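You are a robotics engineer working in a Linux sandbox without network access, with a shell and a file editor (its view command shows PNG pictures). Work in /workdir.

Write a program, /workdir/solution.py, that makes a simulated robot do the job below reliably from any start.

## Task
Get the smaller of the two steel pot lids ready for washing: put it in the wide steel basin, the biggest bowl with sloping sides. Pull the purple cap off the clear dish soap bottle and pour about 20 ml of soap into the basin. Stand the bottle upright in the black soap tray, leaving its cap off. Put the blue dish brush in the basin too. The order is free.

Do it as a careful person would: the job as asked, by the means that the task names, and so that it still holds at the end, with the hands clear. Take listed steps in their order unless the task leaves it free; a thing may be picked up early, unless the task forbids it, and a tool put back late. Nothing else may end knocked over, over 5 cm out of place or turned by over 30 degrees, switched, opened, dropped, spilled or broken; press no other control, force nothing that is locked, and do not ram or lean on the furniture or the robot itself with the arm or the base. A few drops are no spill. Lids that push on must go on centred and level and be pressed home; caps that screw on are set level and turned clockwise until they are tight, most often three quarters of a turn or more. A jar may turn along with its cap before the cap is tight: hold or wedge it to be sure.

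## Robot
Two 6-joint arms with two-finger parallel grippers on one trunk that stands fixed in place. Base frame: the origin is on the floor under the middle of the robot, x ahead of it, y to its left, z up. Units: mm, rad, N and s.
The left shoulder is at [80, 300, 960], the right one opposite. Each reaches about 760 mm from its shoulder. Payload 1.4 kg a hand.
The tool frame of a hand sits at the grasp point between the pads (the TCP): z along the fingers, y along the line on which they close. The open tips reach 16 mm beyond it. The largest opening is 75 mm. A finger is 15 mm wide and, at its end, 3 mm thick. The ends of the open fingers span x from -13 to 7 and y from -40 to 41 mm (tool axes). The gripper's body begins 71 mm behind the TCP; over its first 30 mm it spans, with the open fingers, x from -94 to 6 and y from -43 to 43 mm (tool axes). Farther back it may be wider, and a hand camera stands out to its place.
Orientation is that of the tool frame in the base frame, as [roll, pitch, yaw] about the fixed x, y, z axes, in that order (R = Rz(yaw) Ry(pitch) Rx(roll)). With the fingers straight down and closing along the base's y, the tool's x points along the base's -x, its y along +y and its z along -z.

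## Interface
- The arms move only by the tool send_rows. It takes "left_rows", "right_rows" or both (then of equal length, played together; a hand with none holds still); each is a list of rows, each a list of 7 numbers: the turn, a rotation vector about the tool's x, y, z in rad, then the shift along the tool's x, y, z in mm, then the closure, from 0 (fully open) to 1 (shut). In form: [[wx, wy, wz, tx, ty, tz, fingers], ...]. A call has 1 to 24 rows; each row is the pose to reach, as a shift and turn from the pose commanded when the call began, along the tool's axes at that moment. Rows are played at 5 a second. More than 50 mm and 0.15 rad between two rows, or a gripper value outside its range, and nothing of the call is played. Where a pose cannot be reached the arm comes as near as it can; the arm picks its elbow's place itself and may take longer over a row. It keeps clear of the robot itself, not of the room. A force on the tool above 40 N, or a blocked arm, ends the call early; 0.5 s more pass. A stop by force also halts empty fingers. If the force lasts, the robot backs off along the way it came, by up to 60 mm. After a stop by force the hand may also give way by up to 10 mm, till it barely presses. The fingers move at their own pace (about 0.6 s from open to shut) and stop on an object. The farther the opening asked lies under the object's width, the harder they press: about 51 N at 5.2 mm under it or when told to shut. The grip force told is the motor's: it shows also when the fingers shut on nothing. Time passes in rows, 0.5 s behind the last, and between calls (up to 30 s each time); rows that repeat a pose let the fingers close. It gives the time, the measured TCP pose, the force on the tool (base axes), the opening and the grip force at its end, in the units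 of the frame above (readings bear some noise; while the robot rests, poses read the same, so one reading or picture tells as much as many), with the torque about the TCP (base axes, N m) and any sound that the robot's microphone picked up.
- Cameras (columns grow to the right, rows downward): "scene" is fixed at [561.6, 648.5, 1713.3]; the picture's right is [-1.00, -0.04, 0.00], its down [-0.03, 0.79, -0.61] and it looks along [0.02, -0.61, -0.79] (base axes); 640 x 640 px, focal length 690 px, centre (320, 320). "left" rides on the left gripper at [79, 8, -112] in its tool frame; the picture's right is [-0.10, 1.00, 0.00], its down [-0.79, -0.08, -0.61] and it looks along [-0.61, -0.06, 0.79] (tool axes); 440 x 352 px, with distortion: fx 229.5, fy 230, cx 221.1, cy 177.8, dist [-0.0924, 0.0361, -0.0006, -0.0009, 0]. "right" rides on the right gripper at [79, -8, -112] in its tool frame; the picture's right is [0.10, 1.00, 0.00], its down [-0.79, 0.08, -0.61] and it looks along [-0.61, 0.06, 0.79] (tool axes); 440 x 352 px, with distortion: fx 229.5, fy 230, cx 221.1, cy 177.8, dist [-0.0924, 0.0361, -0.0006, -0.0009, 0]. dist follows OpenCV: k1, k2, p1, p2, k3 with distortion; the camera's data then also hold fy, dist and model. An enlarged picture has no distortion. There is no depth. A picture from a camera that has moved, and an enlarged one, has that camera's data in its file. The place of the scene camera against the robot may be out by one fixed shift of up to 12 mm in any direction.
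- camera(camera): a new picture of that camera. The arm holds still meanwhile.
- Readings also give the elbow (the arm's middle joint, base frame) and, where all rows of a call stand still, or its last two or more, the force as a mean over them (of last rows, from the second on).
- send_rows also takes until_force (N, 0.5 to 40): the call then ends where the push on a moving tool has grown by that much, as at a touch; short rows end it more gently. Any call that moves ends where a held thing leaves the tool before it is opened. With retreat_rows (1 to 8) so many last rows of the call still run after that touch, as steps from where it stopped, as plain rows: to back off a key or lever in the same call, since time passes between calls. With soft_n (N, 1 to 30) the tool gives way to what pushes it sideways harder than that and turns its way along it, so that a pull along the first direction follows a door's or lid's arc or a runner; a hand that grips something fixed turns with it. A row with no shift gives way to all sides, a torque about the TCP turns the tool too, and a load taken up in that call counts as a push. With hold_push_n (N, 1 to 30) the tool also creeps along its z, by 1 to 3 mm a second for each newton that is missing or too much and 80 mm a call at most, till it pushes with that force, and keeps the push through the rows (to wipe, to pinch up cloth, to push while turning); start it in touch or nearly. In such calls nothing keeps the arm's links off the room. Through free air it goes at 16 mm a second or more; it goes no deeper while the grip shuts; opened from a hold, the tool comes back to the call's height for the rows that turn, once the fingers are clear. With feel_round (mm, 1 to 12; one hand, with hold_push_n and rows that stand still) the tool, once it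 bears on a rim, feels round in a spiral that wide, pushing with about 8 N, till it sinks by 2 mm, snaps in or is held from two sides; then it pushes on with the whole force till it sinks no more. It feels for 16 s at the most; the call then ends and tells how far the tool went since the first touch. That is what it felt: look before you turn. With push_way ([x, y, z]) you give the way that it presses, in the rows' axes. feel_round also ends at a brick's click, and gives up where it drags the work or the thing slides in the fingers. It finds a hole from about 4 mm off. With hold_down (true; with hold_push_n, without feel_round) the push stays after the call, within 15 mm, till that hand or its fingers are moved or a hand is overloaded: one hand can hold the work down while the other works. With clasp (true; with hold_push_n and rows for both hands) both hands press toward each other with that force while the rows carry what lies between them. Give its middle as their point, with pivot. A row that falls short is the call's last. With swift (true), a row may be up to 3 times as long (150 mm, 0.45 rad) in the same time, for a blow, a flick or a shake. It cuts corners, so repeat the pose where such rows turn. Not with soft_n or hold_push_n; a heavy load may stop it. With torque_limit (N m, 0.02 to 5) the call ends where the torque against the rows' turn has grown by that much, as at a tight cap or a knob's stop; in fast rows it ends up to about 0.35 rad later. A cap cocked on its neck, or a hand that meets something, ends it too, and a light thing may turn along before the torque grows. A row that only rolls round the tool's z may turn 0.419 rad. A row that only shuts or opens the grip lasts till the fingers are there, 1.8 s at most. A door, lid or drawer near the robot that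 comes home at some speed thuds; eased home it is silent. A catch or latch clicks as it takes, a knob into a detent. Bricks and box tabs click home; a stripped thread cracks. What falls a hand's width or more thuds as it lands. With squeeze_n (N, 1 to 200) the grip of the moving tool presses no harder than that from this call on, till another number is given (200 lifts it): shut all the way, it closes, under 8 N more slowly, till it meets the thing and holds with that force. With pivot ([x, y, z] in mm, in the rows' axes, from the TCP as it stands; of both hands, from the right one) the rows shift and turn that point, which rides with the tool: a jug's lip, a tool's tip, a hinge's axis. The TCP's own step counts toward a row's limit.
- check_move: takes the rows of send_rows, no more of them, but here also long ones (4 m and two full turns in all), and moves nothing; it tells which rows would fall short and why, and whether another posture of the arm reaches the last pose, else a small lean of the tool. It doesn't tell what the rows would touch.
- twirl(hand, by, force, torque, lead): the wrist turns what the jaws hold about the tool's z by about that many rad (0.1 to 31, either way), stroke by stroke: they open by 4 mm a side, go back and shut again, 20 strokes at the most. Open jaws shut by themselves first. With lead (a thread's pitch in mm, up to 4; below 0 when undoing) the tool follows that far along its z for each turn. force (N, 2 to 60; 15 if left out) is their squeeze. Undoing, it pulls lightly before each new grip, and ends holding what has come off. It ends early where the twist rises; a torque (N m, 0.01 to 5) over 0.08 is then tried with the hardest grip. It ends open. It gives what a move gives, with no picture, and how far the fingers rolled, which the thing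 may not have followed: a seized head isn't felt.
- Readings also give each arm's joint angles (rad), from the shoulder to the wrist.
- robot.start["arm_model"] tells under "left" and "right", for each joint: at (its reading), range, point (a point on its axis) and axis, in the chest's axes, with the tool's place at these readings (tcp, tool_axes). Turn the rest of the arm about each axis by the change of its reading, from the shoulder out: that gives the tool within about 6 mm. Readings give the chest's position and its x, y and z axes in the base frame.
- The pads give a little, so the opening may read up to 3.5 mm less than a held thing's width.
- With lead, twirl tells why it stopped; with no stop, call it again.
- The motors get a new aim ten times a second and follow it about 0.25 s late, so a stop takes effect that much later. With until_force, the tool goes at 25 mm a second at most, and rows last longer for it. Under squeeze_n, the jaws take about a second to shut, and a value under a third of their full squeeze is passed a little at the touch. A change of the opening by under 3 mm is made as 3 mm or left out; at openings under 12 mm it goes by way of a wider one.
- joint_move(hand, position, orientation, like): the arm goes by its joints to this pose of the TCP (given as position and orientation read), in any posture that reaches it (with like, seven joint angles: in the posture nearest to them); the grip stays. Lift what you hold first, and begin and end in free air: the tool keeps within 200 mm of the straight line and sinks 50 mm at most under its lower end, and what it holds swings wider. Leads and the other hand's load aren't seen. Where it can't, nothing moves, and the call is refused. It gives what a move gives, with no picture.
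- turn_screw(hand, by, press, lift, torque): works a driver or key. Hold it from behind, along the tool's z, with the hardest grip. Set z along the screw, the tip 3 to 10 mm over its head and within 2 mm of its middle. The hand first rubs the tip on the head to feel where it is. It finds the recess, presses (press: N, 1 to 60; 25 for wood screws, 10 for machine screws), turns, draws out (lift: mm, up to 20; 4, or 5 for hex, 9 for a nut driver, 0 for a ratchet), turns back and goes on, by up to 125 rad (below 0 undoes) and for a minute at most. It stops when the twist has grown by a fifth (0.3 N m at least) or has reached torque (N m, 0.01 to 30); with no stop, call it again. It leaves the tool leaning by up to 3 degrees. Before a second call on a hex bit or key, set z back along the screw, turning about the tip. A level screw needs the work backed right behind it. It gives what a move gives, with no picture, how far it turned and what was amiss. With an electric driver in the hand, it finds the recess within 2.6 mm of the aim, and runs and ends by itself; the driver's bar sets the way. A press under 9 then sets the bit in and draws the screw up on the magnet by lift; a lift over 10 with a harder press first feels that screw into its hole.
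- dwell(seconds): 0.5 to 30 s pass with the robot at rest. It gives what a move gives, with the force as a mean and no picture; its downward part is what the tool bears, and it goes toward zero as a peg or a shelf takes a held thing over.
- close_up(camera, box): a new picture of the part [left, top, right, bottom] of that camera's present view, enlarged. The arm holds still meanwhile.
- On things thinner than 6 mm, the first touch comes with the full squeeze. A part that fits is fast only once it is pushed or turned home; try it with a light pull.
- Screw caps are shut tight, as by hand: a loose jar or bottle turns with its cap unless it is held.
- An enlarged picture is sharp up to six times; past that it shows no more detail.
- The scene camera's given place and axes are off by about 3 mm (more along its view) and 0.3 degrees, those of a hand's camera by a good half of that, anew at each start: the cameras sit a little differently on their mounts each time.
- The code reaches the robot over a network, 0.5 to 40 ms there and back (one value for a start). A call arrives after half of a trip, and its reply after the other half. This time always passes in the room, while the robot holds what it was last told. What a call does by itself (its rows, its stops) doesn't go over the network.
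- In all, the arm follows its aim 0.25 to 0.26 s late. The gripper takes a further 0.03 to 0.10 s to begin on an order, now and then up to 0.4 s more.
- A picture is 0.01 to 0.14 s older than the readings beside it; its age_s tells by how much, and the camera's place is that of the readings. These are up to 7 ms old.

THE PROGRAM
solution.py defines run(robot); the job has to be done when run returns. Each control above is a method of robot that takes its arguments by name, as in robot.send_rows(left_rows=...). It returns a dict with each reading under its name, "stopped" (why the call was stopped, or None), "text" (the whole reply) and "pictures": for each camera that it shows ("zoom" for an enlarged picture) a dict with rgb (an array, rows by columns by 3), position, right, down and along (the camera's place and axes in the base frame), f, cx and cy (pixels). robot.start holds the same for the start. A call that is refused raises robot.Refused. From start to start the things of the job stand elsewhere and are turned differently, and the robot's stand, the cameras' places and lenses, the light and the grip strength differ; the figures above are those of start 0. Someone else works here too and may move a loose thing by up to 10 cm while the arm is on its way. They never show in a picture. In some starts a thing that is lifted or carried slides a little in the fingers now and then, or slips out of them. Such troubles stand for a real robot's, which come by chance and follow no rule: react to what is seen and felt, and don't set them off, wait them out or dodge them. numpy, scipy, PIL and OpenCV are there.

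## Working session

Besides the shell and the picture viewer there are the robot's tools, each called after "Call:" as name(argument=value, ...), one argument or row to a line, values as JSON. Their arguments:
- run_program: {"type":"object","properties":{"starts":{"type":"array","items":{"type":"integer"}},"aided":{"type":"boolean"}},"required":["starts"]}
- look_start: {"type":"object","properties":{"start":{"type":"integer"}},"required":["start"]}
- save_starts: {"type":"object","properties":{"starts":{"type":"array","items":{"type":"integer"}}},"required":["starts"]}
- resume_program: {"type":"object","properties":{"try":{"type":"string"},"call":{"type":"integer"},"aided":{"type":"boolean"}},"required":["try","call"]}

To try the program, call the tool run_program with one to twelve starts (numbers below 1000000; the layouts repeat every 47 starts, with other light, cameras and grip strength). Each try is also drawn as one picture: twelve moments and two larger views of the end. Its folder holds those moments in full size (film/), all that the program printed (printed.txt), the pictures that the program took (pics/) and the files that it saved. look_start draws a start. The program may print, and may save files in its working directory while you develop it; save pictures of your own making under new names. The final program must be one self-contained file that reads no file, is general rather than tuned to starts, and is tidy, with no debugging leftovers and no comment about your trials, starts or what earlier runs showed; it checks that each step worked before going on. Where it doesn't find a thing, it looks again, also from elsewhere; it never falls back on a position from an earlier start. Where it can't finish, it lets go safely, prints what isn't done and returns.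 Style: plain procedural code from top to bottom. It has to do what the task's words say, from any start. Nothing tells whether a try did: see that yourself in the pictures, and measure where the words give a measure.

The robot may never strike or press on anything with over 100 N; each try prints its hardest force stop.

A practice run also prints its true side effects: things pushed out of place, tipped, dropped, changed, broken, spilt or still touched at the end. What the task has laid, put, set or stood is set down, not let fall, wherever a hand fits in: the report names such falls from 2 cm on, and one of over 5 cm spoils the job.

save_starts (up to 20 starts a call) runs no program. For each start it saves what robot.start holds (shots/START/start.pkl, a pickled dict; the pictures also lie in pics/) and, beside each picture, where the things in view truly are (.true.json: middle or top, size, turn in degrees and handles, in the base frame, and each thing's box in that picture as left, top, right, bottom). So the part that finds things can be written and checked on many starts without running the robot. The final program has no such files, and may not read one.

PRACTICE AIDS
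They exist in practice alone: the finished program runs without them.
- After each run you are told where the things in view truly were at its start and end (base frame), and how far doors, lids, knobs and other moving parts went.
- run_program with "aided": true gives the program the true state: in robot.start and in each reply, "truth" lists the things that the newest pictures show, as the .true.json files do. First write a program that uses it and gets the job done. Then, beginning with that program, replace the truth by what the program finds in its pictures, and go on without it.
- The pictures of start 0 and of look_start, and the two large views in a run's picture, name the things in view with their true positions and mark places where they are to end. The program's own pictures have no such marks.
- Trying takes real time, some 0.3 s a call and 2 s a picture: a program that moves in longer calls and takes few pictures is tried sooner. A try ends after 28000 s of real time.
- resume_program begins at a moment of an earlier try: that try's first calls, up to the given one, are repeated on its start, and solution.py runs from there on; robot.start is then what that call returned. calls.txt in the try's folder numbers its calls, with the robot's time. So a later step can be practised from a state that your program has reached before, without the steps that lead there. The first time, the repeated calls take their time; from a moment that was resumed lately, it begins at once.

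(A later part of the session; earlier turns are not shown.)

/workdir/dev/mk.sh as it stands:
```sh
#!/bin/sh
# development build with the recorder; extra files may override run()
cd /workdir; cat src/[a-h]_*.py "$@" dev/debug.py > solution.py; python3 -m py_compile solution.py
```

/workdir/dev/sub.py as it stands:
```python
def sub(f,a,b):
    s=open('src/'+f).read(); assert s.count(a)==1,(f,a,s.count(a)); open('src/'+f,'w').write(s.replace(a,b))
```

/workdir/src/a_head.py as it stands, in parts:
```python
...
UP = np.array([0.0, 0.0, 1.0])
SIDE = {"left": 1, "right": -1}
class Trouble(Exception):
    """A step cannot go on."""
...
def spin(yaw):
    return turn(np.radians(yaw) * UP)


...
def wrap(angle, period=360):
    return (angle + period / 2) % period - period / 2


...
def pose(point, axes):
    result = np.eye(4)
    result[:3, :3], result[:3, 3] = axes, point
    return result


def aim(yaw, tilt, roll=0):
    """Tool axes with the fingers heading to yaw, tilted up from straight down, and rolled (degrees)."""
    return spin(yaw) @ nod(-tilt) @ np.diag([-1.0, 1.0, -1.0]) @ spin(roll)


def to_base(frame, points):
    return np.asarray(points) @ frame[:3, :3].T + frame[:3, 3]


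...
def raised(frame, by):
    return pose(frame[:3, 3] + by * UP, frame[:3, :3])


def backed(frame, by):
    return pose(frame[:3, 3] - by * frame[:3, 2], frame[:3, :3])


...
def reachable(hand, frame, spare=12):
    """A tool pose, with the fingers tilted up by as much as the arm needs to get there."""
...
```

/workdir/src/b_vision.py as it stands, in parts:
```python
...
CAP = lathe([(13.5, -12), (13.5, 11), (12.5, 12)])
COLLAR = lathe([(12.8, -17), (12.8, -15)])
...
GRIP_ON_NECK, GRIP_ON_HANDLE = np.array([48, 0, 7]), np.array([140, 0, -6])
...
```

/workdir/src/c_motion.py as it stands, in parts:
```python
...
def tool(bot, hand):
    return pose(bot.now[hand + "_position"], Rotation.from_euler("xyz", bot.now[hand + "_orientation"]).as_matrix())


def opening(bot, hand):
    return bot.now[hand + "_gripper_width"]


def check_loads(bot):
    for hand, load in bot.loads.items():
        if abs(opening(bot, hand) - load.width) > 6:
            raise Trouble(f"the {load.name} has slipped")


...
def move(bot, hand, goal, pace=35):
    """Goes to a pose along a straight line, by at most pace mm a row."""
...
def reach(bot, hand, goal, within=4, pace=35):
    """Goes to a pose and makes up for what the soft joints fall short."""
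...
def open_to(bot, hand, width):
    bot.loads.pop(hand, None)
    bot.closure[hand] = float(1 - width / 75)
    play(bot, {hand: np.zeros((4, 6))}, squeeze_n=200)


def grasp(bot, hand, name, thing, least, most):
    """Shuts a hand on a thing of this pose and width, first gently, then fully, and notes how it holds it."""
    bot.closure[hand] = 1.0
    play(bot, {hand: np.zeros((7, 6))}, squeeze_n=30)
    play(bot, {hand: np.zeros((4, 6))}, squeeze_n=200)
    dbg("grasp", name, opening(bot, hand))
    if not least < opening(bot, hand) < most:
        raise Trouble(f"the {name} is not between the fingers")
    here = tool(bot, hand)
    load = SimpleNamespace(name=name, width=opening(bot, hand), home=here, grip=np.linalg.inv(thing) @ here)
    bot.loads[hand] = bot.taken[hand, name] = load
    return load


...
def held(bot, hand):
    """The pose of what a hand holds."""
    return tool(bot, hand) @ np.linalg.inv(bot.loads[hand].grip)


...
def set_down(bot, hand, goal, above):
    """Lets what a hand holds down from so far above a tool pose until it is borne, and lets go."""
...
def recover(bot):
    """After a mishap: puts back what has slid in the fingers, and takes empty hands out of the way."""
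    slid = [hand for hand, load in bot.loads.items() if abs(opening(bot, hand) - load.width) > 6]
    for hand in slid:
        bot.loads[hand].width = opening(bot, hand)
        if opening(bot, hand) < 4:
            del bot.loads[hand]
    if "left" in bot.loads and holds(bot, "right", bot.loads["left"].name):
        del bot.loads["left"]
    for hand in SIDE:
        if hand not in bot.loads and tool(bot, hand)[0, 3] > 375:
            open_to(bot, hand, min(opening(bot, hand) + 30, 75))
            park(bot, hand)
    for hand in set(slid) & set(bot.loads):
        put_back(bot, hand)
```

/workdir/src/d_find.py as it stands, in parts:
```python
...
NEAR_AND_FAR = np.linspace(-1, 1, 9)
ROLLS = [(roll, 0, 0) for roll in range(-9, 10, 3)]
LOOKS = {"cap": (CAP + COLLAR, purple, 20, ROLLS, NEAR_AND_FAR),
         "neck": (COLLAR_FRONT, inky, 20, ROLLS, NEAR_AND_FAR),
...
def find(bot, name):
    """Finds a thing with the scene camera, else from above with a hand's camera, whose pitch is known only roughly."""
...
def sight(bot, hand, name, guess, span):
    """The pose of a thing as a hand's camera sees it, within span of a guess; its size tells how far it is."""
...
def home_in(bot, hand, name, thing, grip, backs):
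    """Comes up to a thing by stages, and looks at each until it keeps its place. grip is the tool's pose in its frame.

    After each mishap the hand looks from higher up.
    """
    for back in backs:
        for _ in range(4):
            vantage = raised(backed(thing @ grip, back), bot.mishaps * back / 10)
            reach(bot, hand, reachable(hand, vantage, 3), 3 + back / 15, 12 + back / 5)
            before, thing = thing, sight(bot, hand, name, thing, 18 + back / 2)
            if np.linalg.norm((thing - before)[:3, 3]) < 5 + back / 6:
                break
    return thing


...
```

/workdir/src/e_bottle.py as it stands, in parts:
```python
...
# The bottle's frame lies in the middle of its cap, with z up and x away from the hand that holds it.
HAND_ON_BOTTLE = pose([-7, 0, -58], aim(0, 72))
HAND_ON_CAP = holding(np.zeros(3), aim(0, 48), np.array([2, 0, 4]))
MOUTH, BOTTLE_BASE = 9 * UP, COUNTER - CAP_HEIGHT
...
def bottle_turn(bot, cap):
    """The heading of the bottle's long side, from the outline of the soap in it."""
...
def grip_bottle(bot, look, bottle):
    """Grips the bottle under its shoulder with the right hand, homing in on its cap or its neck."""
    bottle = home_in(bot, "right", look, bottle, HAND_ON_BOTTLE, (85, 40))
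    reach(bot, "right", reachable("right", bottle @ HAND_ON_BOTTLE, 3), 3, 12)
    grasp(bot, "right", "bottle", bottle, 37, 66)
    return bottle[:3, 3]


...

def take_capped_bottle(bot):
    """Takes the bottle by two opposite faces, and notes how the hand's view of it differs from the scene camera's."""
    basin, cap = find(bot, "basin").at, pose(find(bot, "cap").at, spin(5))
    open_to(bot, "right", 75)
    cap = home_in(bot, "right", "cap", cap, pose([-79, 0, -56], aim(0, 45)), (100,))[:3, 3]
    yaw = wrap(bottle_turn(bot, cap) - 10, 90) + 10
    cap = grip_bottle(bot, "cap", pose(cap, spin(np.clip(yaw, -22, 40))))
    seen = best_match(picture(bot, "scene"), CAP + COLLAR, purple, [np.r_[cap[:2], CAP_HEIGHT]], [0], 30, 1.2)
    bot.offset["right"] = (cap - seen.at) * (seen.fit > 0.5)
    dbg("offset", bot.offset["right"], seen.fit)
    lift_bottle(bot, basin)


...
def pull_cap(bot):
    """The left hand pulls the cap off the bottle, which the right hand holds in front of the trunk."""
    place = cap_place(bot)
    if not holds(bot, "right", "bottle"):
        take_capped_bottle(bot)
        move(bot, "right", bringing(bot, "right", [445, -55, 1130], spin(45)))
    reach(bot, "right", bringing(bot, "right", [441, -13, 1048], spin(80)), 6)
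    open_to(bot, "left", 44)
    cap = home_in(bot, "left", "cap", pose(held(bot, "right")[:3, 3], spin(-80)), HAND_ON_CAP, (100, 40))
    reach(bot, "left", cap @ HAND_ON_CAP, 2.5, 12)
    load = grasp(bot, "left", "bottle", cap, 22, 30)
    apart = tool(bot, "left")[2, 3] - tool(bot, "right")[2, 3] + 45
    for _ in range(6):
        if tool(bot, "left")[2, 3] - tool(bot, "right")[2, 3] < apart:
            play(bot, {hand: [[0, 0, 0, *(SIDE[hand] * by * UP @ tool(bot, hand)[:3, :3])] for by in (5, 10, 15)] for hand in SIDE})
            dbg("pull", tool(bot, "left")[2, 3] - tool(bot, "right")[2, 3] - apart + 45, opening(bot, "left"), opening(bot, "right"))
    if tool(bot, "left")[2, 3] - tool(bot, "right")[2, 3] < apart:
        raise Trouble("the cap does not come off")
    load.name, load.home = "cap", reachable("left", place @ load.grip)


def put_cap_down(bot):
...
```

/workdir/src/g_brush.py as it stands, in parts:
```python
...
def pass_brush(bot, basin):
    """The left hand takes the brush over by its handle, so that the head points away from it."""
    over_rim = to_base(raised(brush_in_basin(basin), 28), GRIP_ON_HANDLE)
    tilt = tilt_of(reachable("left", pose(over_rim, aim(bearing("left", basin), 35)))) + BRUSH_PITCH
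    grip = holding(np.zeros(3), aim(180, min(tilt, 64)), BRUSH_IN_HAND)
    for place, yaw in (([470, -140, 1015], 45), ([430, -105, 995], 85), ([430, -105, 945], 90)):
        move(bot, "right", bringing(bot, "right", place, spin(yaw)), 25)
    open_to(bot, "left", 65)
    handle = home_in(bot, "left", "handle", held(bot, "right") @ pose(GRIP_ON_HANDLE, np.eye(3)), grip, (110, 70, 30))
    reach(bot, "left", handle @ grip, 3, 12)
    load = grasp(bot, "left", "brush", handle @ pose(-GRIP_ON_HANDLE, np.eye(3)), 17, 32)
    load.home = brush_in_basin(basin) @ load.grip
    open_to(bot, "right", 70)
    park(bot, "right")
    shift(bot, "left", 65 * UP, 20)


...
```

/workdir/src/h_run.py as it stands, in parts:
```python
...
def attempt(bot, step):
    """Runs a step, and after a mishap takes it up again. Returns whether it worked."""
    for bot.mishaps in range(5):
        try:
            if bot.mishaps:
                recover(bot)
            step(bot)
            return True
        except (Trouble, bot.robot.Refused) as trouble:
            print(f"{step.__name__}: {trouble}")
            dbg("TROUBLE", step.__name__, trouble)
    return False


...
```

View /workdir/view/a.png

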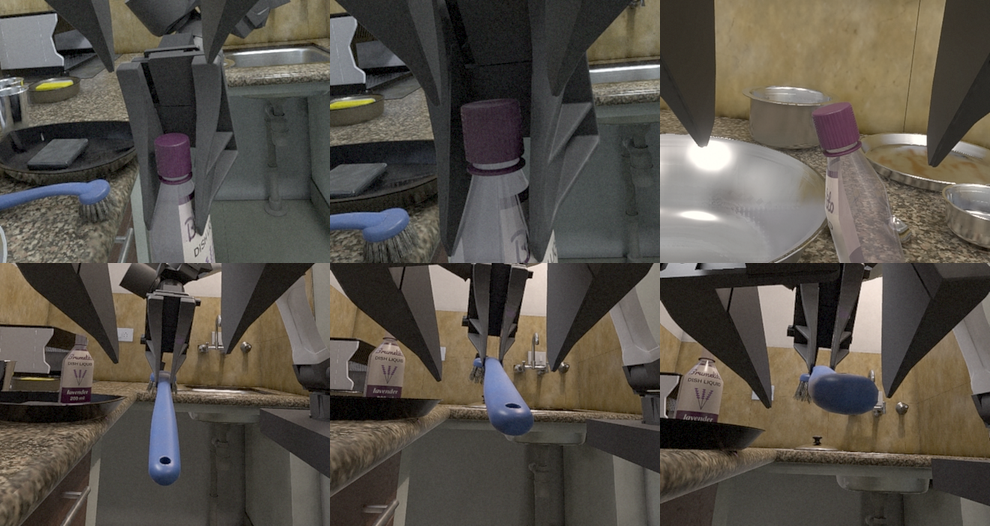

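```bash
cd /workdir && python3 - <<'E'
import sys;sys.path.insert(0,'dev')
from sub import sub
sub('c_motion.py','''def check_loads(bot):
    for hand, load in bot.loads.items():
        if abs(opening(bot, hand) - load.width) > 6:
            raise Trouble(f"the {load.name} has slipped")
''','''def slipping(bot):
    """The hands whose opening has changed by more than their load allows."""
    return [hand for hand, load in bot.loads.items() if abs(opening(bot, hand) - load.width) > load.allowed]
''')
sub('c_motion.py','''    check_loads(bot)
''','''    for hand in slipping(bot):
        raise Trouble(f"the {bot.loads[hand].name} has slipped")
''')
sub('c_motion.py','''    slid = [hand for hand, load in bot.loads.items() if abs(opening(bot, hand) - load.width) > 6]
    for hand in slid:
        bot.loads[hand].width = opening(bot, hand)
''','''    slid = slipping(bot)
    for hand in slid:
        bot.loads[hand].width, bot.loads[hand].allowed = opening(bot, hand), 6
''')
sub('c_motion.py','width=opening(bot, hand), home=here,','width=opening(bot, hand), allowed=6, home=here,')
sub('d_find.py','''    for back in backs:
        for _ in range(4):''','''    axes = thing[:3, :3]
    for back in backs:
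        for _ in range(4):''')
sub('d_find.py','sight(bot, hand, name, thing, 18 + back / 2)','sight(bot, hand, name, pose(thing[:3, 3], axes), 18 + back / 2)')
sub('d_find.py','''"cap": (CAP + COLLAR, purple, 20, ROLLS, NEAR_AND_FAR)''','''"cap": (CAP + COLLAR, purple, 20, [(roll, 0, 0) for roll in range(-24, 25, 4)], NEAR_AND_FAR)''')
sub('g_brush.py','''    handle = home_in(bot, "left", "handle", held(bot, "right") @ pose(GRIP_ON_HANDLE, np.eye(3)), grip, (110, 70, 30))
''','''    handle = home_in(bot, "left", "handle", held(bot, "right") @ pose(GRIP_ON_HANDLE, np.eye(3)), raised(grip, 15), (110, 65))
    move(bot, "left", backed(handle @ grip, 30), 15)
''')
sub('g_brush.py','np.eye(3)), 17, 32)','np.eye(3)), 19, 28)')
sub('e_bottle.py','pose([-7, 0, -58], aim(0, 72))','pose([-12, 0, -60], aim(0, 72))')
sub('e_bottle.py','''    grasp(bot, "right", "bottle", bottle, 37, 66)
    return bottle[:3, 3]
''','''    return grasp(bot, "right", "bottle", bottle, 37, 66)
''')
sub('e_bottle.py','''    basin, cap = find(bot, "basin").at, pose(find(bot, "cap").at, spin(5))
    open_to(bot, "right", 75)
    cap = home_in(bot, "right", "cap", cap, pose([-79, 0, -56], aim(0, 45)), (100,))[:3, 3]
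    yaw = wrap(bottle_turn(bot, cap) - 10, 90) + 10
    cap = grip_bottle(bot, "cap", pose(cap, spin(np.clip(yaw, -22, 40))))
''','''    basin, bottle = find(bot, "basin").at, pose(find(bot, "cap").at, spin(5))
    open_to(bot, "right", 75)
    bottle = home_in(bot, "right", "cap", bottle, pose([-79, 0, -56], aim(0, 45)), (100,))
    if bottle[2, 2] < np.cos(np.radians(14)):
        stand_up(bot, bottle)
        raise Trouble("the bottle was leaning")
    yaw = wrap(bottle_turn(bot, bottle[:3, 3]) - 10, 90) + 10
    load = grip_bottle(bot, "cap", pose(bottle[:3, 3], spin(np.clip(yaw, -22, 40))))
    load.allowed = 2  # if the bottle slid any lower, these fingers would bar the way to the cap
    cap = held(bot, "right")[:3, 3]
''')
sub('e_bottle.py','''def take_capped_bottle(bot):''','''def stand_up(bot, bottle):
    """Takes a leaning bottle by its cap and stands it on its foot."""
    grip = pose([-4, 0, 0], aim(0, 72))
    bottle = home_in(bot, "right", "cap", pose(bottle[:3, 3], spin(5)), grip, (85, 40))
    reach(bot, "right", reachable("right", bottle @ grip, 3), 3, 12)
    load = grasp(bot, "right", "bottle", bottle, 21, 30)
    foot = to_base(bottle, BOTTLE_BASE * UP)
    load.home = pose([*(1.3 * foot - 0.3 * bottle[:3, 3])[:2], bottle[2, 3] + 4], spin(5)) @ grip
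    set_down(bot, "right", load.home, 25)


def take_capped_bottle(bot):''')
sub('e_bottle.py','''reachable("left", place @ load.grip)
''','''reachable("left", place @ load.grip)
    bot.loads["right"].allowed = 6
''')
sub('h_run.py','range(5)','range(6)')
E
cat > dev/x.py <<'E'


def run(robot):
    bot = SimpleNamespace(robot=robot, now=robot.start, closure={hand: 0.0 for hand in SIDE}, loads={}, taken={},
                          offset={hand: np.zeros(3) for hand in SIDE},
                          soap=SimpleNamespace(marks=np.full(2, np.nan), roll=90, gave=0, expected=0, poured=0))
    bot.first = {hand: tool(bot, hand) for hand in SIDE}
    attempt(bot, let_go)
    uncapped = attempt(bot, pull_cap) and attempt(bot, put_cap_down)
E
dev/mk.sh dev/x.py; sed -n 98,104p runs/046_start33/calls.txt | cut -c1-100
```

```text
98 137.5 s send_rows
99 140.4 s send_rows
100 140.5 s camera
101 140.7 s camera
102 141.3 s camera
103 141.5 s camera
104 143.2 s send_rows
```

Call:
resume_program(
  try="046_start33",
  call=100,
  aided=true,
)

```text
start 33: the program ran to its end; ended at 258 s after 86 calls; force stops 0; side effects: dish soap is still touched; picture: runs/047_start33/film.png
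truly, at the start (base frame, mm): small steel lid middle [657.0, 422.0, 887.0], turned -110.0 degrees; steel basin middle [690.0, 60.0, 905.0], turned -180.0 degrees; dish soap bottle middle [708.0, -114.0, 942.0], turned -167.0 degrees; black soap tray top [670.0, -320.0, 863.0], turned 180.0 degrees; dish brush middle [670.0, -180.0, 880.0], turned -180.0 degrees; soap tray middle [675.0, -319.0, 877.0], turned 180.0 degrees; kitchen scale tare button middle [614.0, 625.0, 879.0], slid to -0.0 (shut 0.0, open 2.0); scouring pad middle [696.0, -329.0, 870.0]; bottle cap middle [708.0, -114.0, 1015.0], turned -167.0 degrees; kitchen scale middle [700.0, 680.0, 869.0], turned -90.0 degrees
truly, at the end (base frame, mm): small steel lid middle [657.0, 422.0, 887.0], turned -110.0 degrees; steel basin middle [711.0, 64.0, 905.0], turned -166.0 degrees; dish soap bottle middle [442.0, -13.0, 932.0], turned -104.0 degrees; black soap tray top [670.0, -320.0, 863.0], turned 180.0 degrees; dish brush middle [670.0, -180.0, 880.0], turned -180.0 degrees; bottle cap middle [664.0, 283.0, 872.0], turned -27.0 degrees; soap tray middle [675.0, -319.0, 877.0], turned 180.0 degrees; scouring pad middle [696.0, -329.0, 870.0]; kitchen scale tare button middle [614.0, 625.0, 879.0], slid to -0.0 (shut 0.0, open 2.0); teaspoon middle [895.0, -75.0, 867.0], turned 174.0 degrees
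truly, parts that move: kitchen scale tare button slides from 0 (shut) to 2 (open) mm: -0 at the start, -0 to -0 on the way, -0 at the end; top drawer slides from 0 (shut) to 515 (open) mm: -0 at the start, -0 to -0 on the way, -0 at the end; second drawer slides from 0 (shut) to 515 (open) mm: 0 at the start, 0 to 0 on the way, 0 at the end; right low cupboard door turns from 0 (shut) to 108 (open) degrees: 0 at the start, 0 to 0 on the way, 0 at the end
pull_cap: the bottle was leaning
```

```bash
cd /workdir && dev/mk.sh && wc -l src/*.py solution.py && cat src/a_head.py src/b_vision.py
```

```text
  125 src/a_head.py
  255 src/b_vision.py
  159 src/c_motion.py
   95 src/d_find.py
  240 src/e_bottle.py
  109 src/f_lid.py
   56 src/g_brush.py
   44 src/h_run.py
 1120 solution.py
 2203 total
"""Soap into the steel basin, the open bottle into the tray, the small lid and the brush into the basin."""
from types import SimpleNamespace

import cv2
import numpy as np
from scipy.spatial.transform import Rotation

# Sizes in mm. Heights are in the base frame.
COUNTER = 860
RIM_HEIGHT, RIM_RADIUS, FLOOR_HEIGHT = COUNTER + 91, 128, COUNTER + 5
KNOB_HEIGHT, LID_RADIUS = COUNTER + 48, 83
CAP_HEIGHT = COUNTER + 155
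HEAD_HEIGHT = COUNTER + 25
TRAY_HEIGHT, PAD_HEIGHT = COUNTER + 34, COUNTER + 16
CLEAR_HEIGHT = COUNTER + 170
WORK_AREA = np.array([[470.0, -520.0], [900.0, 640.0]])
UP = np.array([0.0, 0.0, 1.0])
SIDE = {"left": 1, "right": -1}


class Trouble(Exception):
    """A step cannot go on."""


# ---------------------------------------------------------------- geometry

def turn(vector):
    return Rotation.from_rotvec(vector).as_matrix()


def turn_vector(matrix):
    return Rotation.from_matrix(matrix).as_rotvec()


def spin(yaw):
    return turn(np.radians(yaw) * UP)


def nod(pitch):
    return turn([0, np.radians(pitch), 0])


def heading(vector):
    return np.degrees(np.arctan2(vector[1], vector[0]))


def wrap(angle, period=360):
    return (angle + period / 2) % period - period / 2


def unit(vector):
    return vector / np.linalg.norm(vector)


def gap(a, b):
    """Distance in plan view."""
    return np.linalg.norm((np.asarray(a) - b)[..., :2], axis=-1)


def pose(point, axes):
    result = np.eye(4)
    result[:3, :3], result[:3, 3] = axes, point
    return result


def aim(yaw, tilt, roll=0):
    """Tool axes with the fingers heading to yaw, tilted up from straight down, and rolled (degrees)."""
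    return spin(yaw) @ nod(-tilt) @ np.diag([-1.0, 1.0, -1.0]) @ spin(roll)


def to_base(frame, points):
    return np.asarray(points) @ frame[:3, :3].T + frame[:3, 3]


def to_frame(frame, points):
    return (np.asarray(points) - frame[:3, 3]) @ frame[:3, :3]


def raised(frame, by):
    return pose(frame[:3, 3] + by * UP, frame[:3, :3])


def backed(frame, by):
    return pose(frame[:3, 3] - by * frame[:3, 2], frame[:3, :3])


def holding(point, axes, in_tool):
    """The tool pose that brings a point riding with the tool to this place."""
    return pose(point - axes @ in_tool, axes)


def bearing(hand, point):
    return heading(point - np.array([60, 300 * SIDE[hand], 0]))


def slack(hand, frame):
    """How far a tool pose lies inside the arm's reach (mm) and the wrist's ranges (degrees)."""
    wrist = to_base(frame, [-44, 0, -166.5]) - [60, 300 * SIDE[hand], 960]
    into_plane = spin(-heading(wrist))
    wrist, axes = into_plane @ wrist, into_plane @ frame[:3, :3]
    fingers = axes[:, 2]
    tilt = np.arctan2(fingers[0], -fingers[2])
    out, up = wrist[0] - 20 - 74 * np.sin(tilt), wrist[2] + 74 * np.cos(tilt)
    stretch = np.hypot(out, up)
    forearm = np.arctan2(up, out) - np.arccos(min(1, (stretch ** 2 + 252.3 ** 2 - 264 ** 2) / (2 * stretch * 252.3)))
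    unrolled = np.array([-np.cos(tilt), 0, -np.sin(tilt)])
    roll = np.arctan2(np.cross(unrolled, axes[:, 0]) @ fingers, unrolled @ axes[:, 0])
    angles = np.degrees([1.329 + forearm - tilt, np.arcsin(fingers[1]), roll])
    return min(516 - stretch, *(np.array([88, 88, 118]) - np.abs(angles)))


def tilt_of(frame):
    return np.degrees(np.arccos(-frame[2, 2]))


def reachable(hand, frame, spare=12):
    """A tool pose, with the fingers tilted up by as much as the arm needs to get there."""
    across = unit(np.cross(frame[:3, 2] + [0.05, 0, 0], UP))
    for more in range(max(91 - int(tilt_of(frame)), 1)):
        tilted = pose(frame[:3, 3], turn(np.radians(more) * across) @ frame[:3, :3])
        if slack(hand, tilted) > spare:
            break
    if slack(hand, tilted) < -5:
        raise Trouble(f"a place is beyond the {hand} arm's reach")
    return tilted
# ---------------------------------------------------------------- shapes: lists of convex parts

def ring(rx, ry, z, power=2.0):
    a = np.linspace(0, 2 * np.pi, 32, endpoint=False)
    x, y = (np.sign(w) * np.abs(w) ** (2 / power) for w in (np.cos(a), np.sin(a)))
    return np.c_[rx * x, ry * y, np.full(32, z)]


def loft(rings):
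    return [np.vstack(pair) for pair in zip(rings, rings[1:])]


def lathe(profile):
    return loft([ring(r, r, z) for r, z in profile])


def turned(shape, axes):
    return [part @ axes.T for part in shape]


# The knob's outline takes in its mirror image in the lid.
KNOB = lathe([(9.3, -35), (14.4, -32), (11.8, -25.8), (16.5, -23.2), (16.8, -20), (10.3, -13.4), (10.3, -7.2),
              (13.4, -4.6), (20.6, -2), (20.6, 3), (16.8, 5.7), (8.2, 6.7)])
CAP = lathe([(13.5, -12), (13.5, 11), (12.5, 12)])
COLLAR = lathe([(12.8, -17), (12.8, -15)])
COLLAR_FRONT = loft([np.array([[r, 0, z] for r in (10.5, 13) for z in (-17, -15)]) @ spin(a).T for a in range(70, 291, 22)])
# The brush lies along +x from the middle of its head: x, half width, half thickness, z.
BRUSH_SPINE = np.array([[2, 11.5, 4, 1], [25, 9.5, 5.5, 5], [50, 8.5, 6, 7], [75, 9.5, 6.5, 5.5], [100, 11, 7, 2],
                        [135, 12.5, 8, -5], [165, 13, 8, -11], [205, 12.5, 7, -16], [218, 10, 5.5, -17], [225, 3, 2, -17]])
HANDLE = loft([ring(w, t, 0)[:, [2, 0, 1]] + [x, 0, z] for x, w, t, z in BRUSH_SPINE])
BRUSH = lathe([(20, -4), (21.5, -1.5), (21.5, 0), (18, 4), (10.5, 6)]) + HANDLE
GRIP_ON_NECK, GRIP_ON_HANDLE = np.array([48, 0, 7]), np.array([140, 0, -6])
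TRAY_RIM = np.array([[-157, -65], [-147, -8], [-135, 32], [-110, 66], [-60, 91], [0, 100], [60, 87], [100, 64], [141, 26],
                     [159, -63], [142, -75], [70, -95], [0, -101], [-70, -96], [-140, -79]], float)
TRAY = [np.c_[TRAY_RIM, np.zeros(len(TRAY_RIM))]]
PAD = loft([ring(37.5, 45, z, 20) for z in (-10, 0)])


# ---------------------------------------------------------------- pictures

def project(pic, points):
    d = np.asarray(points, float) - pic["position"]
    depth = np.maximum(d @ pic["along"], 1e-3)
    x, y = np.clip(d @ pic["right"] / depth, -3, 3), np.clip(d @ pic["down"] / depth, -3, 3)
    if "dist" in pic:
        k1, k2, p1, p2, k3 = pic["dist"]
        r = x * x + y * y
        s = 1 + r * (k1 + r * (k2 + r * k3))
        x, y = x * s + 2 * p1 * x * y + p2 * (r + 2 * x * x), y * s + p1 * (r + 2 * y * y) + 2 * p2 * x * y
    return np.stack([pic["cx"] + pic["f"] * x, pic["cy"] + pic.get("fy", pic["f"]) * y], -1)


def pitched(pic, degrees):
    axes = turn(np.radians(degrees) * np.asarray(pic["right"]))
    return {**pic, "down": axes @ pic["down"], "along": axes @ pic["along"]}


def at_height(pic, point, z):
    """Where the line of sight through a point meets a level plane."""
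    ray = point - pic["position"]
    return pic["position"] + ray * (z - pic["position"][2]) / ray[..., 2:]


def blur(image, sigma):
    return cv2.GaussianBlur(image, (0, 0), sigma)


def sample(pic, points, step):
    """The log colours that a picture shows at a grid of points, step mm apart; NaN outside of it."""
    pixels = project(pic, points).astype(np.float32)
    per_step = step * pic["f"] / np.linalg.norm(points.mean((0, 1)) - pic["position"])
    image = blur(pic["rgb"].astype(np.float32), max(0.5, 0.45 * per_step))
    return np.log(8 + cv2.remap(image, pixels[..., 0], pixels[..., 1], cv2.INTER_LINEAR, borderValue=(np.nan,) * 3))


def level_grid(corners, z, step):
    x, y = np.meshgrid(*(np.arange(lo, hi, step) for lo, hi in np.transpose(corners)))
    return np.dstack([x, y, np.full(x.shape, z)])


def ramp(value, low, high):
    return np.clip((value - low) / (high - low), 0, 1)


def purple(colour):
    r, g, b = np.moveaxis(colour, -1, 0)
    return ramp(np.minimum((r + b) / 2, np.minimum(r, b) + 0.08) - g, 0.02, 0.3)


def blue(colour, least=0.12):
    r, g, b = np.moveaxis(colour, -1, 0)
    return ramp(np.minimum(b - g, 0.6 * (b - r) - np.maximum(r - g, 0)), least, 0.12 + 1.6 * least)


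def bluish(colour):
    """Blue, taking in the pale sheen that it has from close by."""
    return blue(colour, 0.01)


def dark(colour):
    """Darker than most of the view."""
    shade = colour.mean(-1)
    return 1 - ramp(shade - np.nanmedian(shade), -0.9, -0.3)


def inky(colour):
    return np.maximum(dark(colour), purple(colour))


def black(colour):
    """Dark and without the warm tone of the counter."""
    return 1 - ramp(colour.mean(-1) + 3 * (colour[..., 0] - colour[..., 2]), 3.5, 4.6)


def light(colour):
    return ramp(colour.mean(-1), 2.6, 4.2)


def match(pic, shape, tint, guess, span, step, depths=(1.0,), band=6):
    """Lays a shape's outline over the tinted patch that fits it best within span of the guess.

    depths are the distances to try, as multiples of the guess's. Returns the shape's place and the fit, -1 to 1.
    """
    eye = pic["position"]
    distance, along = np.linalg.norm(guess - eye), unit(guess - eye)
    right = unit(np.cross(along, UP + 1e-3))
    down = np.cross(along, right)

    def flat(points):
        return (points - eye) @ np.c_[right, down] * (distance / step / np.maximum((points - eye) @ along, 20))[:, None]

    nearest = flat(np.vstack(shape) + eye + min(depths) * (guess - eye)).clip(-300, 300)
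    low, high = np.floor(nearest.min(0) - 2 * band).astype(int), np.ceil(nearest.max(0) + 2 * band).astype(int)
    play = int(span / step) + 2
    u, v = np.meshgrid(*(np.arange(a - play, b + play) * step for a, b in zip(low, high)))
    image = tint(sample(pic, guess + u[..., None] * right + v[..., None] * down, step))
    seen = np.isfinite(image).astype(np.float32)
    image = np.nan_to_num(image).astype(np.float32)
    image = seen * (blur(image, 1) / (blur(seen, 1) + 1e-6) - blur(image, band) / (blur(seen, band) + 1e-6))
    fits, spots = [], []
    for depth in depths:
        mask = np.zeros(4 * (high - low)[::-1], np.uint8)
        for part in shape:
            corners = 4 * (flat(part + eye + depth * (guess - eye)) - low) + 1.5
            cv2.fillConvexPoly(mask, cv2.convexHull(np.round(16 * corners).astype(np.int32)), 255, cv2.LINE_8, 4)
        mask = cv2.resize(mask.astype(np.float32) / 255, None, fx=0.25, fy=0.25, interpolation=cv2.INTER_AREA)
        model = blur(mask, 1) - blur(mask, band)
        weight = blur(np.abs(model), band / 2)
        weight /= weight.max()
        common = cv2.matchTemplate(image, model * weight, cv2.TM_CCORR)
        power = cv2.matchTemplate(image ** 2 + 5e-4, weight, cv2.TM_CCORR)
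        fit = common / np.sqrt(power * (model ** 2 * weight).sum())
        row, col = np.add(np.unravel_index(fit[1:-1, 1:-1].argmax(), np.subtract(fit.shape, 2)), 1)
        fits.append(fit[row, col])
        spots.append([col + summit(fit[row, col - 1:col + 2]), row + summit(fit[row - 1:row + 2, col])])
    best = int(np.argmax(fits))
    index = best + (summit(fits[best - 1:best + 2]) if 0 < best < len(fits) - 1 else 0)
    depth, col, row = (np.interp(index, range(len(fits)), series) for series in (depths, *np.transpose(spots)))
    return eye + depth * (guess - eye + step * ((col - play) * right + (row - play) * down)), float(fits[best])


def summit(three):
    """Offset of a parabola's top from the middle one of three values."""
    a, b, c = three
    return float(np.clip((c - a) / (2 * max(2 * b - a - c, 1e-9)), -0.5, 0.5))


def peaks(score, grid, count, apart):
    score, found = np.nan_to_num(score, nan=-9), []
    for _ in range(count):
        index = np.unravel_index(score.argmax(), score.shape)
        found.append((grid[index], float(score[index])))
        score[gap(grid, grid[index]) < apart] = -9
    return found


def roundness(pic, grid, radii):
    """For each point of a level grid, how well the edges at these radii run round it."""
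    step = grid[0, 1, 0] - grid[0, 0, 0]
    edge = int(max(radii) / step) + 4
    wide = level_grid([grid[0, 0, :2] - edge * step, grid[-1, -1, :2] + (edge + 0.5) * step], grid[0, 0, 2], step)
    dy, dx = np.nan_to_num(np.gradient(blur(sample(pic, wide, step).mean(-1), 0.7)))
    ways = [blur(w, 1.0) for w in (dx * dx - dy * dy, 2 * dx * dy, dx * dx + dy * dy)]
    u, v = np.meshgrid(*[np.arange(-edge, edge + 1) * step] * 2)
    band = sum(np.exp(-0.5 * ((np.hypot(u, v) - r) / step) ** 2) for r in radii)
    angle = 2 * np.arctan2(v, u)
    return sum(cv2.matchTemplate((way / (ways[2] + 1e-3)).astype(np.float32),
                                 (band * wave / band.sum()).astype(np.float32), cv2.TM_CCORR)
               for way, wave in zip(ways, (np.cos(angle), np.sin(angle))))


def blobs(pic, tint, z, size):
    """A level grid over the work area, and how much a tinted patch of this size stands out at each point."""
    grid = level_grid(WORK_AREA, z, 3)
    image = tint(sample(pic, grid, 3))
    image = np.nan_to_num(image, nan=np.nanmedian(image) if np.isfinite(image).any() else 0)
    return grid, blur(image, size / 12) - blur(image, size / 4)


def best_match(pic, shape, tint, guesses, yaws, span, step):
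    """The best of several guesses and turns of a shape at a known height: place, yaw and fit."""
    tries = []
    for guess in guesses:
        for yaw in yaws:
            place, fit = match(pic, turned(shape, spin(yaw)), tint, guess, span, step)
            tries.append(SimpleNamespace(at=at_height(pic, place, guess[2]), yaw=yaw, fit=fit))
    return max(tries, key=lambda found: found.fit)


def best_turn(pic, shape, tint, guesses, yaws, span, step):
    rough = best_match(pic, shape, tint, guesses, yaws, span, 2 * step)
    return best_match(pic, shape, tint, [rough.at], rough.yaw + (yaws[1] - yaws[0]) * np.linspace(-0.6, 0.6, 7), 15, step)


# ---------------------------------------------------------------- finding things from afar

def spot_basin(pic):
    grid = level_grid(WORK_AREA, RIM_HEIGHT, 2)
    at, fit = peaks(roundness(pic, grid, [RIM_RADIUS - 2, RIM_RADIUS]), grid, 1, 0)[0]
    return SimpleNamespace(at=at, yaw=0, fit=fit)


def spot_lid(pic):
    """A dark knob in the middle of rings of the small lid's size."""
    low = level_grid(WORK_AREA, COUNTER + 6, 2)
    rings = roundness(pic, low, [68, 75, 82])
    grid, score = blobs(pic, dark, KNOB_HEIGHT - 5, 50)
    tries = []
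    for at, _ in peaks(rings, low, 3, 40) + peaks(score, grid, 12, 40):
        found = best_match(pic, KNOB, dark, [np.r_[at[:2], KNOB_HEIGHT]], [0], 16, 1.5)
        found.fit = np.sqrt(max(rings[gap(low, found.at) < 9].max(initial=0), 0) * max(found.fit, 0))
        tries.append(found)
    return max(tries, key=lambda found: found.fit)


def spot_cap(pic, z=CAP_HEIGHT):
    grid, score = blobs(pic, purple, z, 30)
    return best_match(pic, CAP + COLLAR, purple, [at for at, _ in peaks(score, grid, 5, 30)], [0], 20, 1.2)


def spot_brush(pic):
    grid, score = blobs(pic, blue, HEAD_HEIGHT, 40)
    return best_turn(pic, BRUSH, blue, [peaks(score, grid, 1, 0)[0][0]], np.arange(-180, 180, 10), 230, 2)


def spot_tray(pic):
    """The tray, and as its place the middle of the floor that the scouring pad leaves bare."""
    grid, score = blobs(pic, black, PAD_HEIGHT, 200)
    pad = best_turn(pic, PAD, light, [at for at, _ in peaks(score, grid, 4, 120)], np.arange(-90, 90, 15), 120, 1.5)
    tray = best_turn(pic, TRAY, black, [np.r_[pad.at[:2], TRAY_HEIGHT]], np.arange(-180, 180, 10), 80, 1.1)
    floor, taken = (cv2.convexHull(part[:, :2].astype(np.float32))
                    for part in (tray.at + 0.71 * TRAY[0] @ spin(tray.yaw).T, pad.at + PAD[0] @ spin(pad.yaw).T))
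    spots = level_grid([tray.at[:2] - 100, tray.at[:2] + 100], COUNTER + 3, 2).reshape(-1, 3)
    room = [min(cv2.pointPolygonTest(floor, at, True), -cv2.pointPolygonTest(taken, at, True)) for at in spots[:, :2].tolist()]
    return SimpleNamespace(at=spots[np.argmax(room)], yaw=tray.yaw, fit=min(tray.fit, pad.fit))
```

```bash
cd /workdir && cat src/c_motion.py src/d_find.py
```

```text
# ---------------------------------------------------------------- the arms

EASE = 11  # raising the command by this much takes the push off a soft arm that has come to rest, and lifts nothing


def tool(bot, hand):
    return pose(bot.now[hand + "_position"], Rotation.from_euler("xyz", bot.now[hand + "_orientation"]).as_matrix())


def opening(bot, hand):
    return bot.now[hand + "_gripper_width"]


def slipping(bot):
    """The hands whose opening has changed by more than their load allows."""
    return [hand for hand, load in bot.loads.items() if abs(opening(bot, hand) - load.width) > load.allowed]


def play(bot, steps, **options):
    """Plays, for each hand named, turns and shifts given in the tool's axes."""
    rows = {hand + "_rows": [[*map(float, step), bot.closure[hand]] for step in steps[hand]] for hand in steps}
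    bot.now = bot.robot.send_rows(**rows, **options)
    if bot.now["stopped"]:
        raise Trouble(bot.now["stopped"])
    for hand in slipping(bot):
        raise Trouble(f"the {bot.loads[hand].name} has slipped")


def move(bot, hand, goal, pace=35):
    """Goes to a pose along a straight line, by at most pace mm a row."""
    for _ in range(6):
        way = np.linalg.inv(tool(bot, hand)) @ goal
        whole = np.r_[turn_vector(way[:3, :3]), way[:3, 3]]
        count = int(max(np.linalg.norm(whole[:3]) * 300, np.linalg.norm(whole[3:])) / pace) + 1
        play(bot, {hand: [whole * k / count for k in range(1, min(count, 24) + 1)]})
        if "out of reach" in bot.now["text"]: dbg("OUT OF REACH", hand, goal[:3, 3], slack(hand, goal), miss(bot, hand, goal))
        if count <= 24:
            return


def miss(bot, hand, goal):
    """How far the tool is from a pose, in mm; a degree counts as 2 mm."""
    way = np.linalg.inv(tool(bot, hand)) @ goal
    return max(np.linalg.norm(way[:3, 3]), 2 * np.degrees(np.linalg.norm(turn_vector(way[:3, :3]))))


def reach(bot, hand, goal, within=4, pace=35):
    """Goes to a pose and makes up for what the soft joints fall short."""
    for _ in range(4):
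        move(bot, hand, goal, pace)
        if miss(bot, hand, goal) < within:
            return
    dbg("short", hand, miss(bot, hand, goal))
    if miss(bot, hand, goal) > within + 15:
        raise Trouble(f"the {hand} hand does not get to its place")


def shift(bot, hand, by, pace=35):
    move(bot, hand, pose(tool(bot, hand)[:3, 3] + by, tool(bot, hand)[:3, :3]), pace)


def lower(bot, hand, lowest):
    """Lets a hand down step by step until it comes to rest; the tool is to be above the height lowest by then."""
    sunk = [0]
    while sum(sunk[-2:]) > 3.5 or (max(sunk) < 4 and len(sunk) < 6):
        before = tool(bot, hand)[2, 3]
        if before < lowest:
            raise Trouble(f"there is nothing under the {hand} hand")
        shift(bot, hand, -7 * UP, 3)
        sunk.append(before - tool(bot, hand)[2, 3])
    dbg("lower", tool(bot, hand)[2, 3] - lowest, np.array(sunk))


def park(bot, hand):
    """Lifts a hand above all that stands on the counter, and draws it back to where it hides nothing."""
    here = tool(bot, hand)
    if here[0, 3] > 375 and here[2, 3] < CLEAR_HEIGHT + 20:
        reach(bot, hand, reachable(hand, raised(backed(here, 25), max(CLEAR_HEIGHT - here[2, 3], 70))), 18, 18)
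    move(bot, hand, pose([345, 320 * SIDE[hand], CLEAR_HEIGHT], aim(0, 40)))


# ---------------------------------------------------------------- holding things

def open_to(bot, hand, width):
    bot.loads.pop(hand, None)
    bot.closure[hand] = float(1 - width / 75)
    play(bot, {hand: np.zeros((4, 6))}, squeeze_n=200)


def grasp(bot, hand, name, thing, least, most):
    """Shuts a hand on a thing of this pose and width, first gently, then fully, and notes how it holds it."""
    bot.closure[hand] = 1.0
    play(bot, {hand: np.zeros((7, 6))}, squeeze_n=30)
    play(bot, {hand: np.zeros((4, 6))}, squeeze_n=200)
    dbg("grasp", name, opening(bot, hand))
    if not least < opening(bot, hand) < most:
        raise Trouble(f"the {name} is not between the fingers")
    here = tool(bot, hand)
    load = SimpleNamespace(name=name, width=opening(bot, hand), allowed=6, home=here, grip=np.linalg.inv(thing) @ here)
    bot.loads[hand] = bot.taken[hand, name] = load
    return load


def holds(bot, hand, name):
    return hand in bot.loads and bot.loads[hand].name == name


def held(bot, hand):
    """The pose of what a hand holds."""
    return tool(bot, hand) @ np.linalg.inv(bot.loads[hand].grip)


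def bringing(bot, hand, point, axes):
    """The tool pose that brings what a hand holds to this place and turn."""
    return reachable(hand, pose(point, axes) @ bot.loads[hand].grip)


def lift(bot, hand, away, height):
    """Lifts what a hand has gripped, and carries it a way across."""
    home = bot.loads[hand].home
    move(bot, hand, reachable(hand, pose(home[:3, 3] + 0.2 * away + 60 * UP, home[:3, :3]), 3), 12)
    move(bot, hand, reachable(hand, pose(home[:3, 3] + away + height * UP, home[:3, :3]), 3), 20)


def set_down(bot, hand, goal, above):
    """Lets what a hand holds down from so far above a tool pose until it is borne, and lets go."""
    reach(bot, hand, reachable(hand, raised(goal, above)), 5, 12)
    lower(bot, hand, goal[2, 3] - 40)
    shift(bot, hand, EASE * UP)
    dbg("down", bot.loads[hand].name, truth(bot.loads[hand].name, bot))
    open_to(bot, hand, min(opening(bot, hand) + 26, 75))
    park(bot, hand)


def put_back(bot, hand):
    """Sets what a hand holds down at its home, however low it may hang in the fingers."""
    home = bot.loads[hand].home
    if gap(tool(bot, hand)[:3, 3], home[:3, 3]) > 40:
        move(bot, hand, reachable(hand, raised(home, 140)), 20)
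    set_down(bot, hand, home, min(75, max(tool(bot, hand)[2, 3] - home[2, 3], 10)))


def recover(bot):
    """After a mishap: puts back what has slid in the fingers, and takes empty hands out of the way."""
    slid = slipping(bot)
    for hand in slid:
        bot.loads[hand].width, bot.loads[hand].allowed = opening(bot, hand), 6
        if opening(bot, hand) < 4:
            del bot.loads[hand]
    if "left" in bot.loads and holds(bot, "right", bot.loads["left"].name):
        del bot.loads["left"]
    for hand in SIDE:
        if hand not in bot.loads and tool(bot, hand)[0, 3] > 375:
            open_to(bot, hand, min(opening(bot, hand) + 30, 75))
            park(bot, hand)
    for hand in set(slid) & set(bot.loads):
        put_back(bot, hand)


# ---------------------------------------------------------------- looking for things

# For each thing: how it is found from afar, the least fit that counts, and the hand that may go and look for it.
SPOTTERS = {"basin": (spot_basin, 0.42, "left"), "cap": (spot_cap, 0.55, "right"), "lid": (spot_lid, 0.4, "left"),
            "brush": (spot_brush, 0.6, "right"), "tray": (spot_tray, 0.4, "left")}
# For each thing seen from close by: its shape, tint and size, the turns about its own axes to try, and the distances.
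NEAR_AND_FAR = np.linspace(-1, 1, 9)
ROLLS = [(roll, 0, 0) for roll in range(-9, 10, 3)]
LOOKS = {"cap": (CAP + COLLAR, purple, 20, [(roll, 0, 0) for roll in range(-24, 25, 4)], NEAR_AND_FAR),
         "neck": (COLLAR_FRONT, inky, 20, ROLLS, NEAR_AND_FAR),
         "lid": (KNOB, dark, 25, ROLLS, NEAR_AND_FAR),
         "brush": (BRUSH, bluish, 35, [(0, 0, yaw) for yaw in range(-12, 13, 3)], NEAR_AND_FAR),
         "handle": ([part - GRIP_ON_HANDLE for part in BRUSH], bluish, 45,
                    [(0, pitch, yaw) for pitch in range(-8, 9, 4) for yaw in range(-9, 10, 3)], np.array([-0.12, 0, 0.12]))}


def picture(bot, camera):
    return bot.robot.camera(camera=camera)["pictures"][camera]


def close_up(bot, camera, point, radius):
    """An enlarged picture of what lies within radius of a point."""
    pic = dict(bot.robot.start["pictures"][camera])
    if camera != "scene":
        moved = tool(bot, camera) @ np.linalg.inv(bot.first[camera])
        pic.update({way: moved[:3, :3] @ pic[way] for way in ("right", "down", "along")}, position=to_base(moved, pic["position"]))
    size = np.array(pic["rgb"].shape[1::-1])
    half = size / 2 * np.clip(2 * radius * pic["f"] / max((point - pic["position"]) @ pic["along"], 1) / size.min(), 1 / 6, 1)
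    middle = np.clip(project(pic, point), half, size - half)
    return bot.robot.close_up(camera=camera, box=[round(edge) for edge in (*(middle - half), *(middle + half))])["pictures"]["zoom"]


def find(bot, name):
    """Finds a thing with the scene camera, else from above with a hand's camera, whose pitch is known only roughly."""
    spot, least, hand = SPOTTERS[name]
    found = spot(picture(bot, "scene"))
    dbg("find", name, found.at, found.yaw, found.fit)
    if found.fit < least:
        for side, yaw in ((330, 0), (200, -35)):
            move(bot, hand, reachable(hand, pose([400, side * SIDE[hand], 1090], aim(yaw * SIDE[hand], 20))))
            pic = picture(bot, hand)
            found = max(found, *(spot(pitched(pic, error)) for error in (-4, 0, 4)), key=lambda one: one.fit)
            dbg("survey", name, found.at, found.yaw, found.fit)
        park(bot, hand)
    if found.fit < least:
        raise Trouble(f"the {name} is not to be seen")
    return found


def sight(bot, hand, name, guess, span):
    """The pose of a thing as a hand's camera sees it, within span of a guess; its size tells how far it is."""
    shape, tint, size, angles, farther = LOOKS[name]
    place, turns = guess[:3, 3], guess[:3, :3] @ turn(np.radians(angles))
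    pic = close_up(bot, hand, place, size + span)
    depth = np.clip(1.2 * span / np.linalg.norm(place - pic["position"]), 0.08, 0.3)

    def best(tries, within, deeper, step, band):
        return max(((*match(pic, turned(shape, axes), tint, place, within, step, 1 + deeper * farther, band), axes)
                    for axes in tries), key=lambda one: one[1])

    place, _, _ = best(turns[::2], span, depth, size / 20, 4)
    place, _, axes = best(turns, 8, 0.1, size / 25, 4)
    place, fit, _ = best([axes], 5, 0.1, size / 45, 5)
    dbg("sight", name, place, place - guess[:3, 3], np.degrees(turn_vector(guess[:3, :3].T @ axes)), fit)
    if fit > 0.45:
        return pose(place, axes)
    if span > 100:
        raise Trouble(f"the {name} is not where it was")
    return sight(bot, hand, name, guess, max(span + 50, 101))


def home_in(bot, hand, name, thing, grip, backs):
    """Comes up to a thing by stages, and looks at each until it keeps its place. grip is the tool's pose in its frame.

    After each mishap the hand looks from higher up.
    """
    axes = thing[:3, :3]
    for back in backs:
        for _ in range(4):
            vantage = raised(backed(thing @ grip, back), bot.mishaps * back / 10)
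            reach(bot, hand, reachable(hand, vantage, 3), 3 + back / 15, 12 + back / 5)
            before, thing = thing, sight(bot, hand, name, pose(thing[:3, 3], axes), 18 + back / 2)
            if np.linalg.norm((thing - before)[:3, 3]) < 5 + back / 6:
                break
    return thing


def check_basin(bot, basin):
    """Makes sure, with a hand over it, that the basin still stands where it was found."""
    grid = level_grid([basin[:2] - 120, basin[:2] + 120], RIM_HEIGHT, 2)
    at, fit = peaks(roundness(picture(bot, "scene"), grid, [RIM_RADIUS - 2, RIM_RADIUS]), grid, 1, 0)[0]
    dbg("check basin", at - basin, fit)
    return at if fit > 0.45 else basin
```

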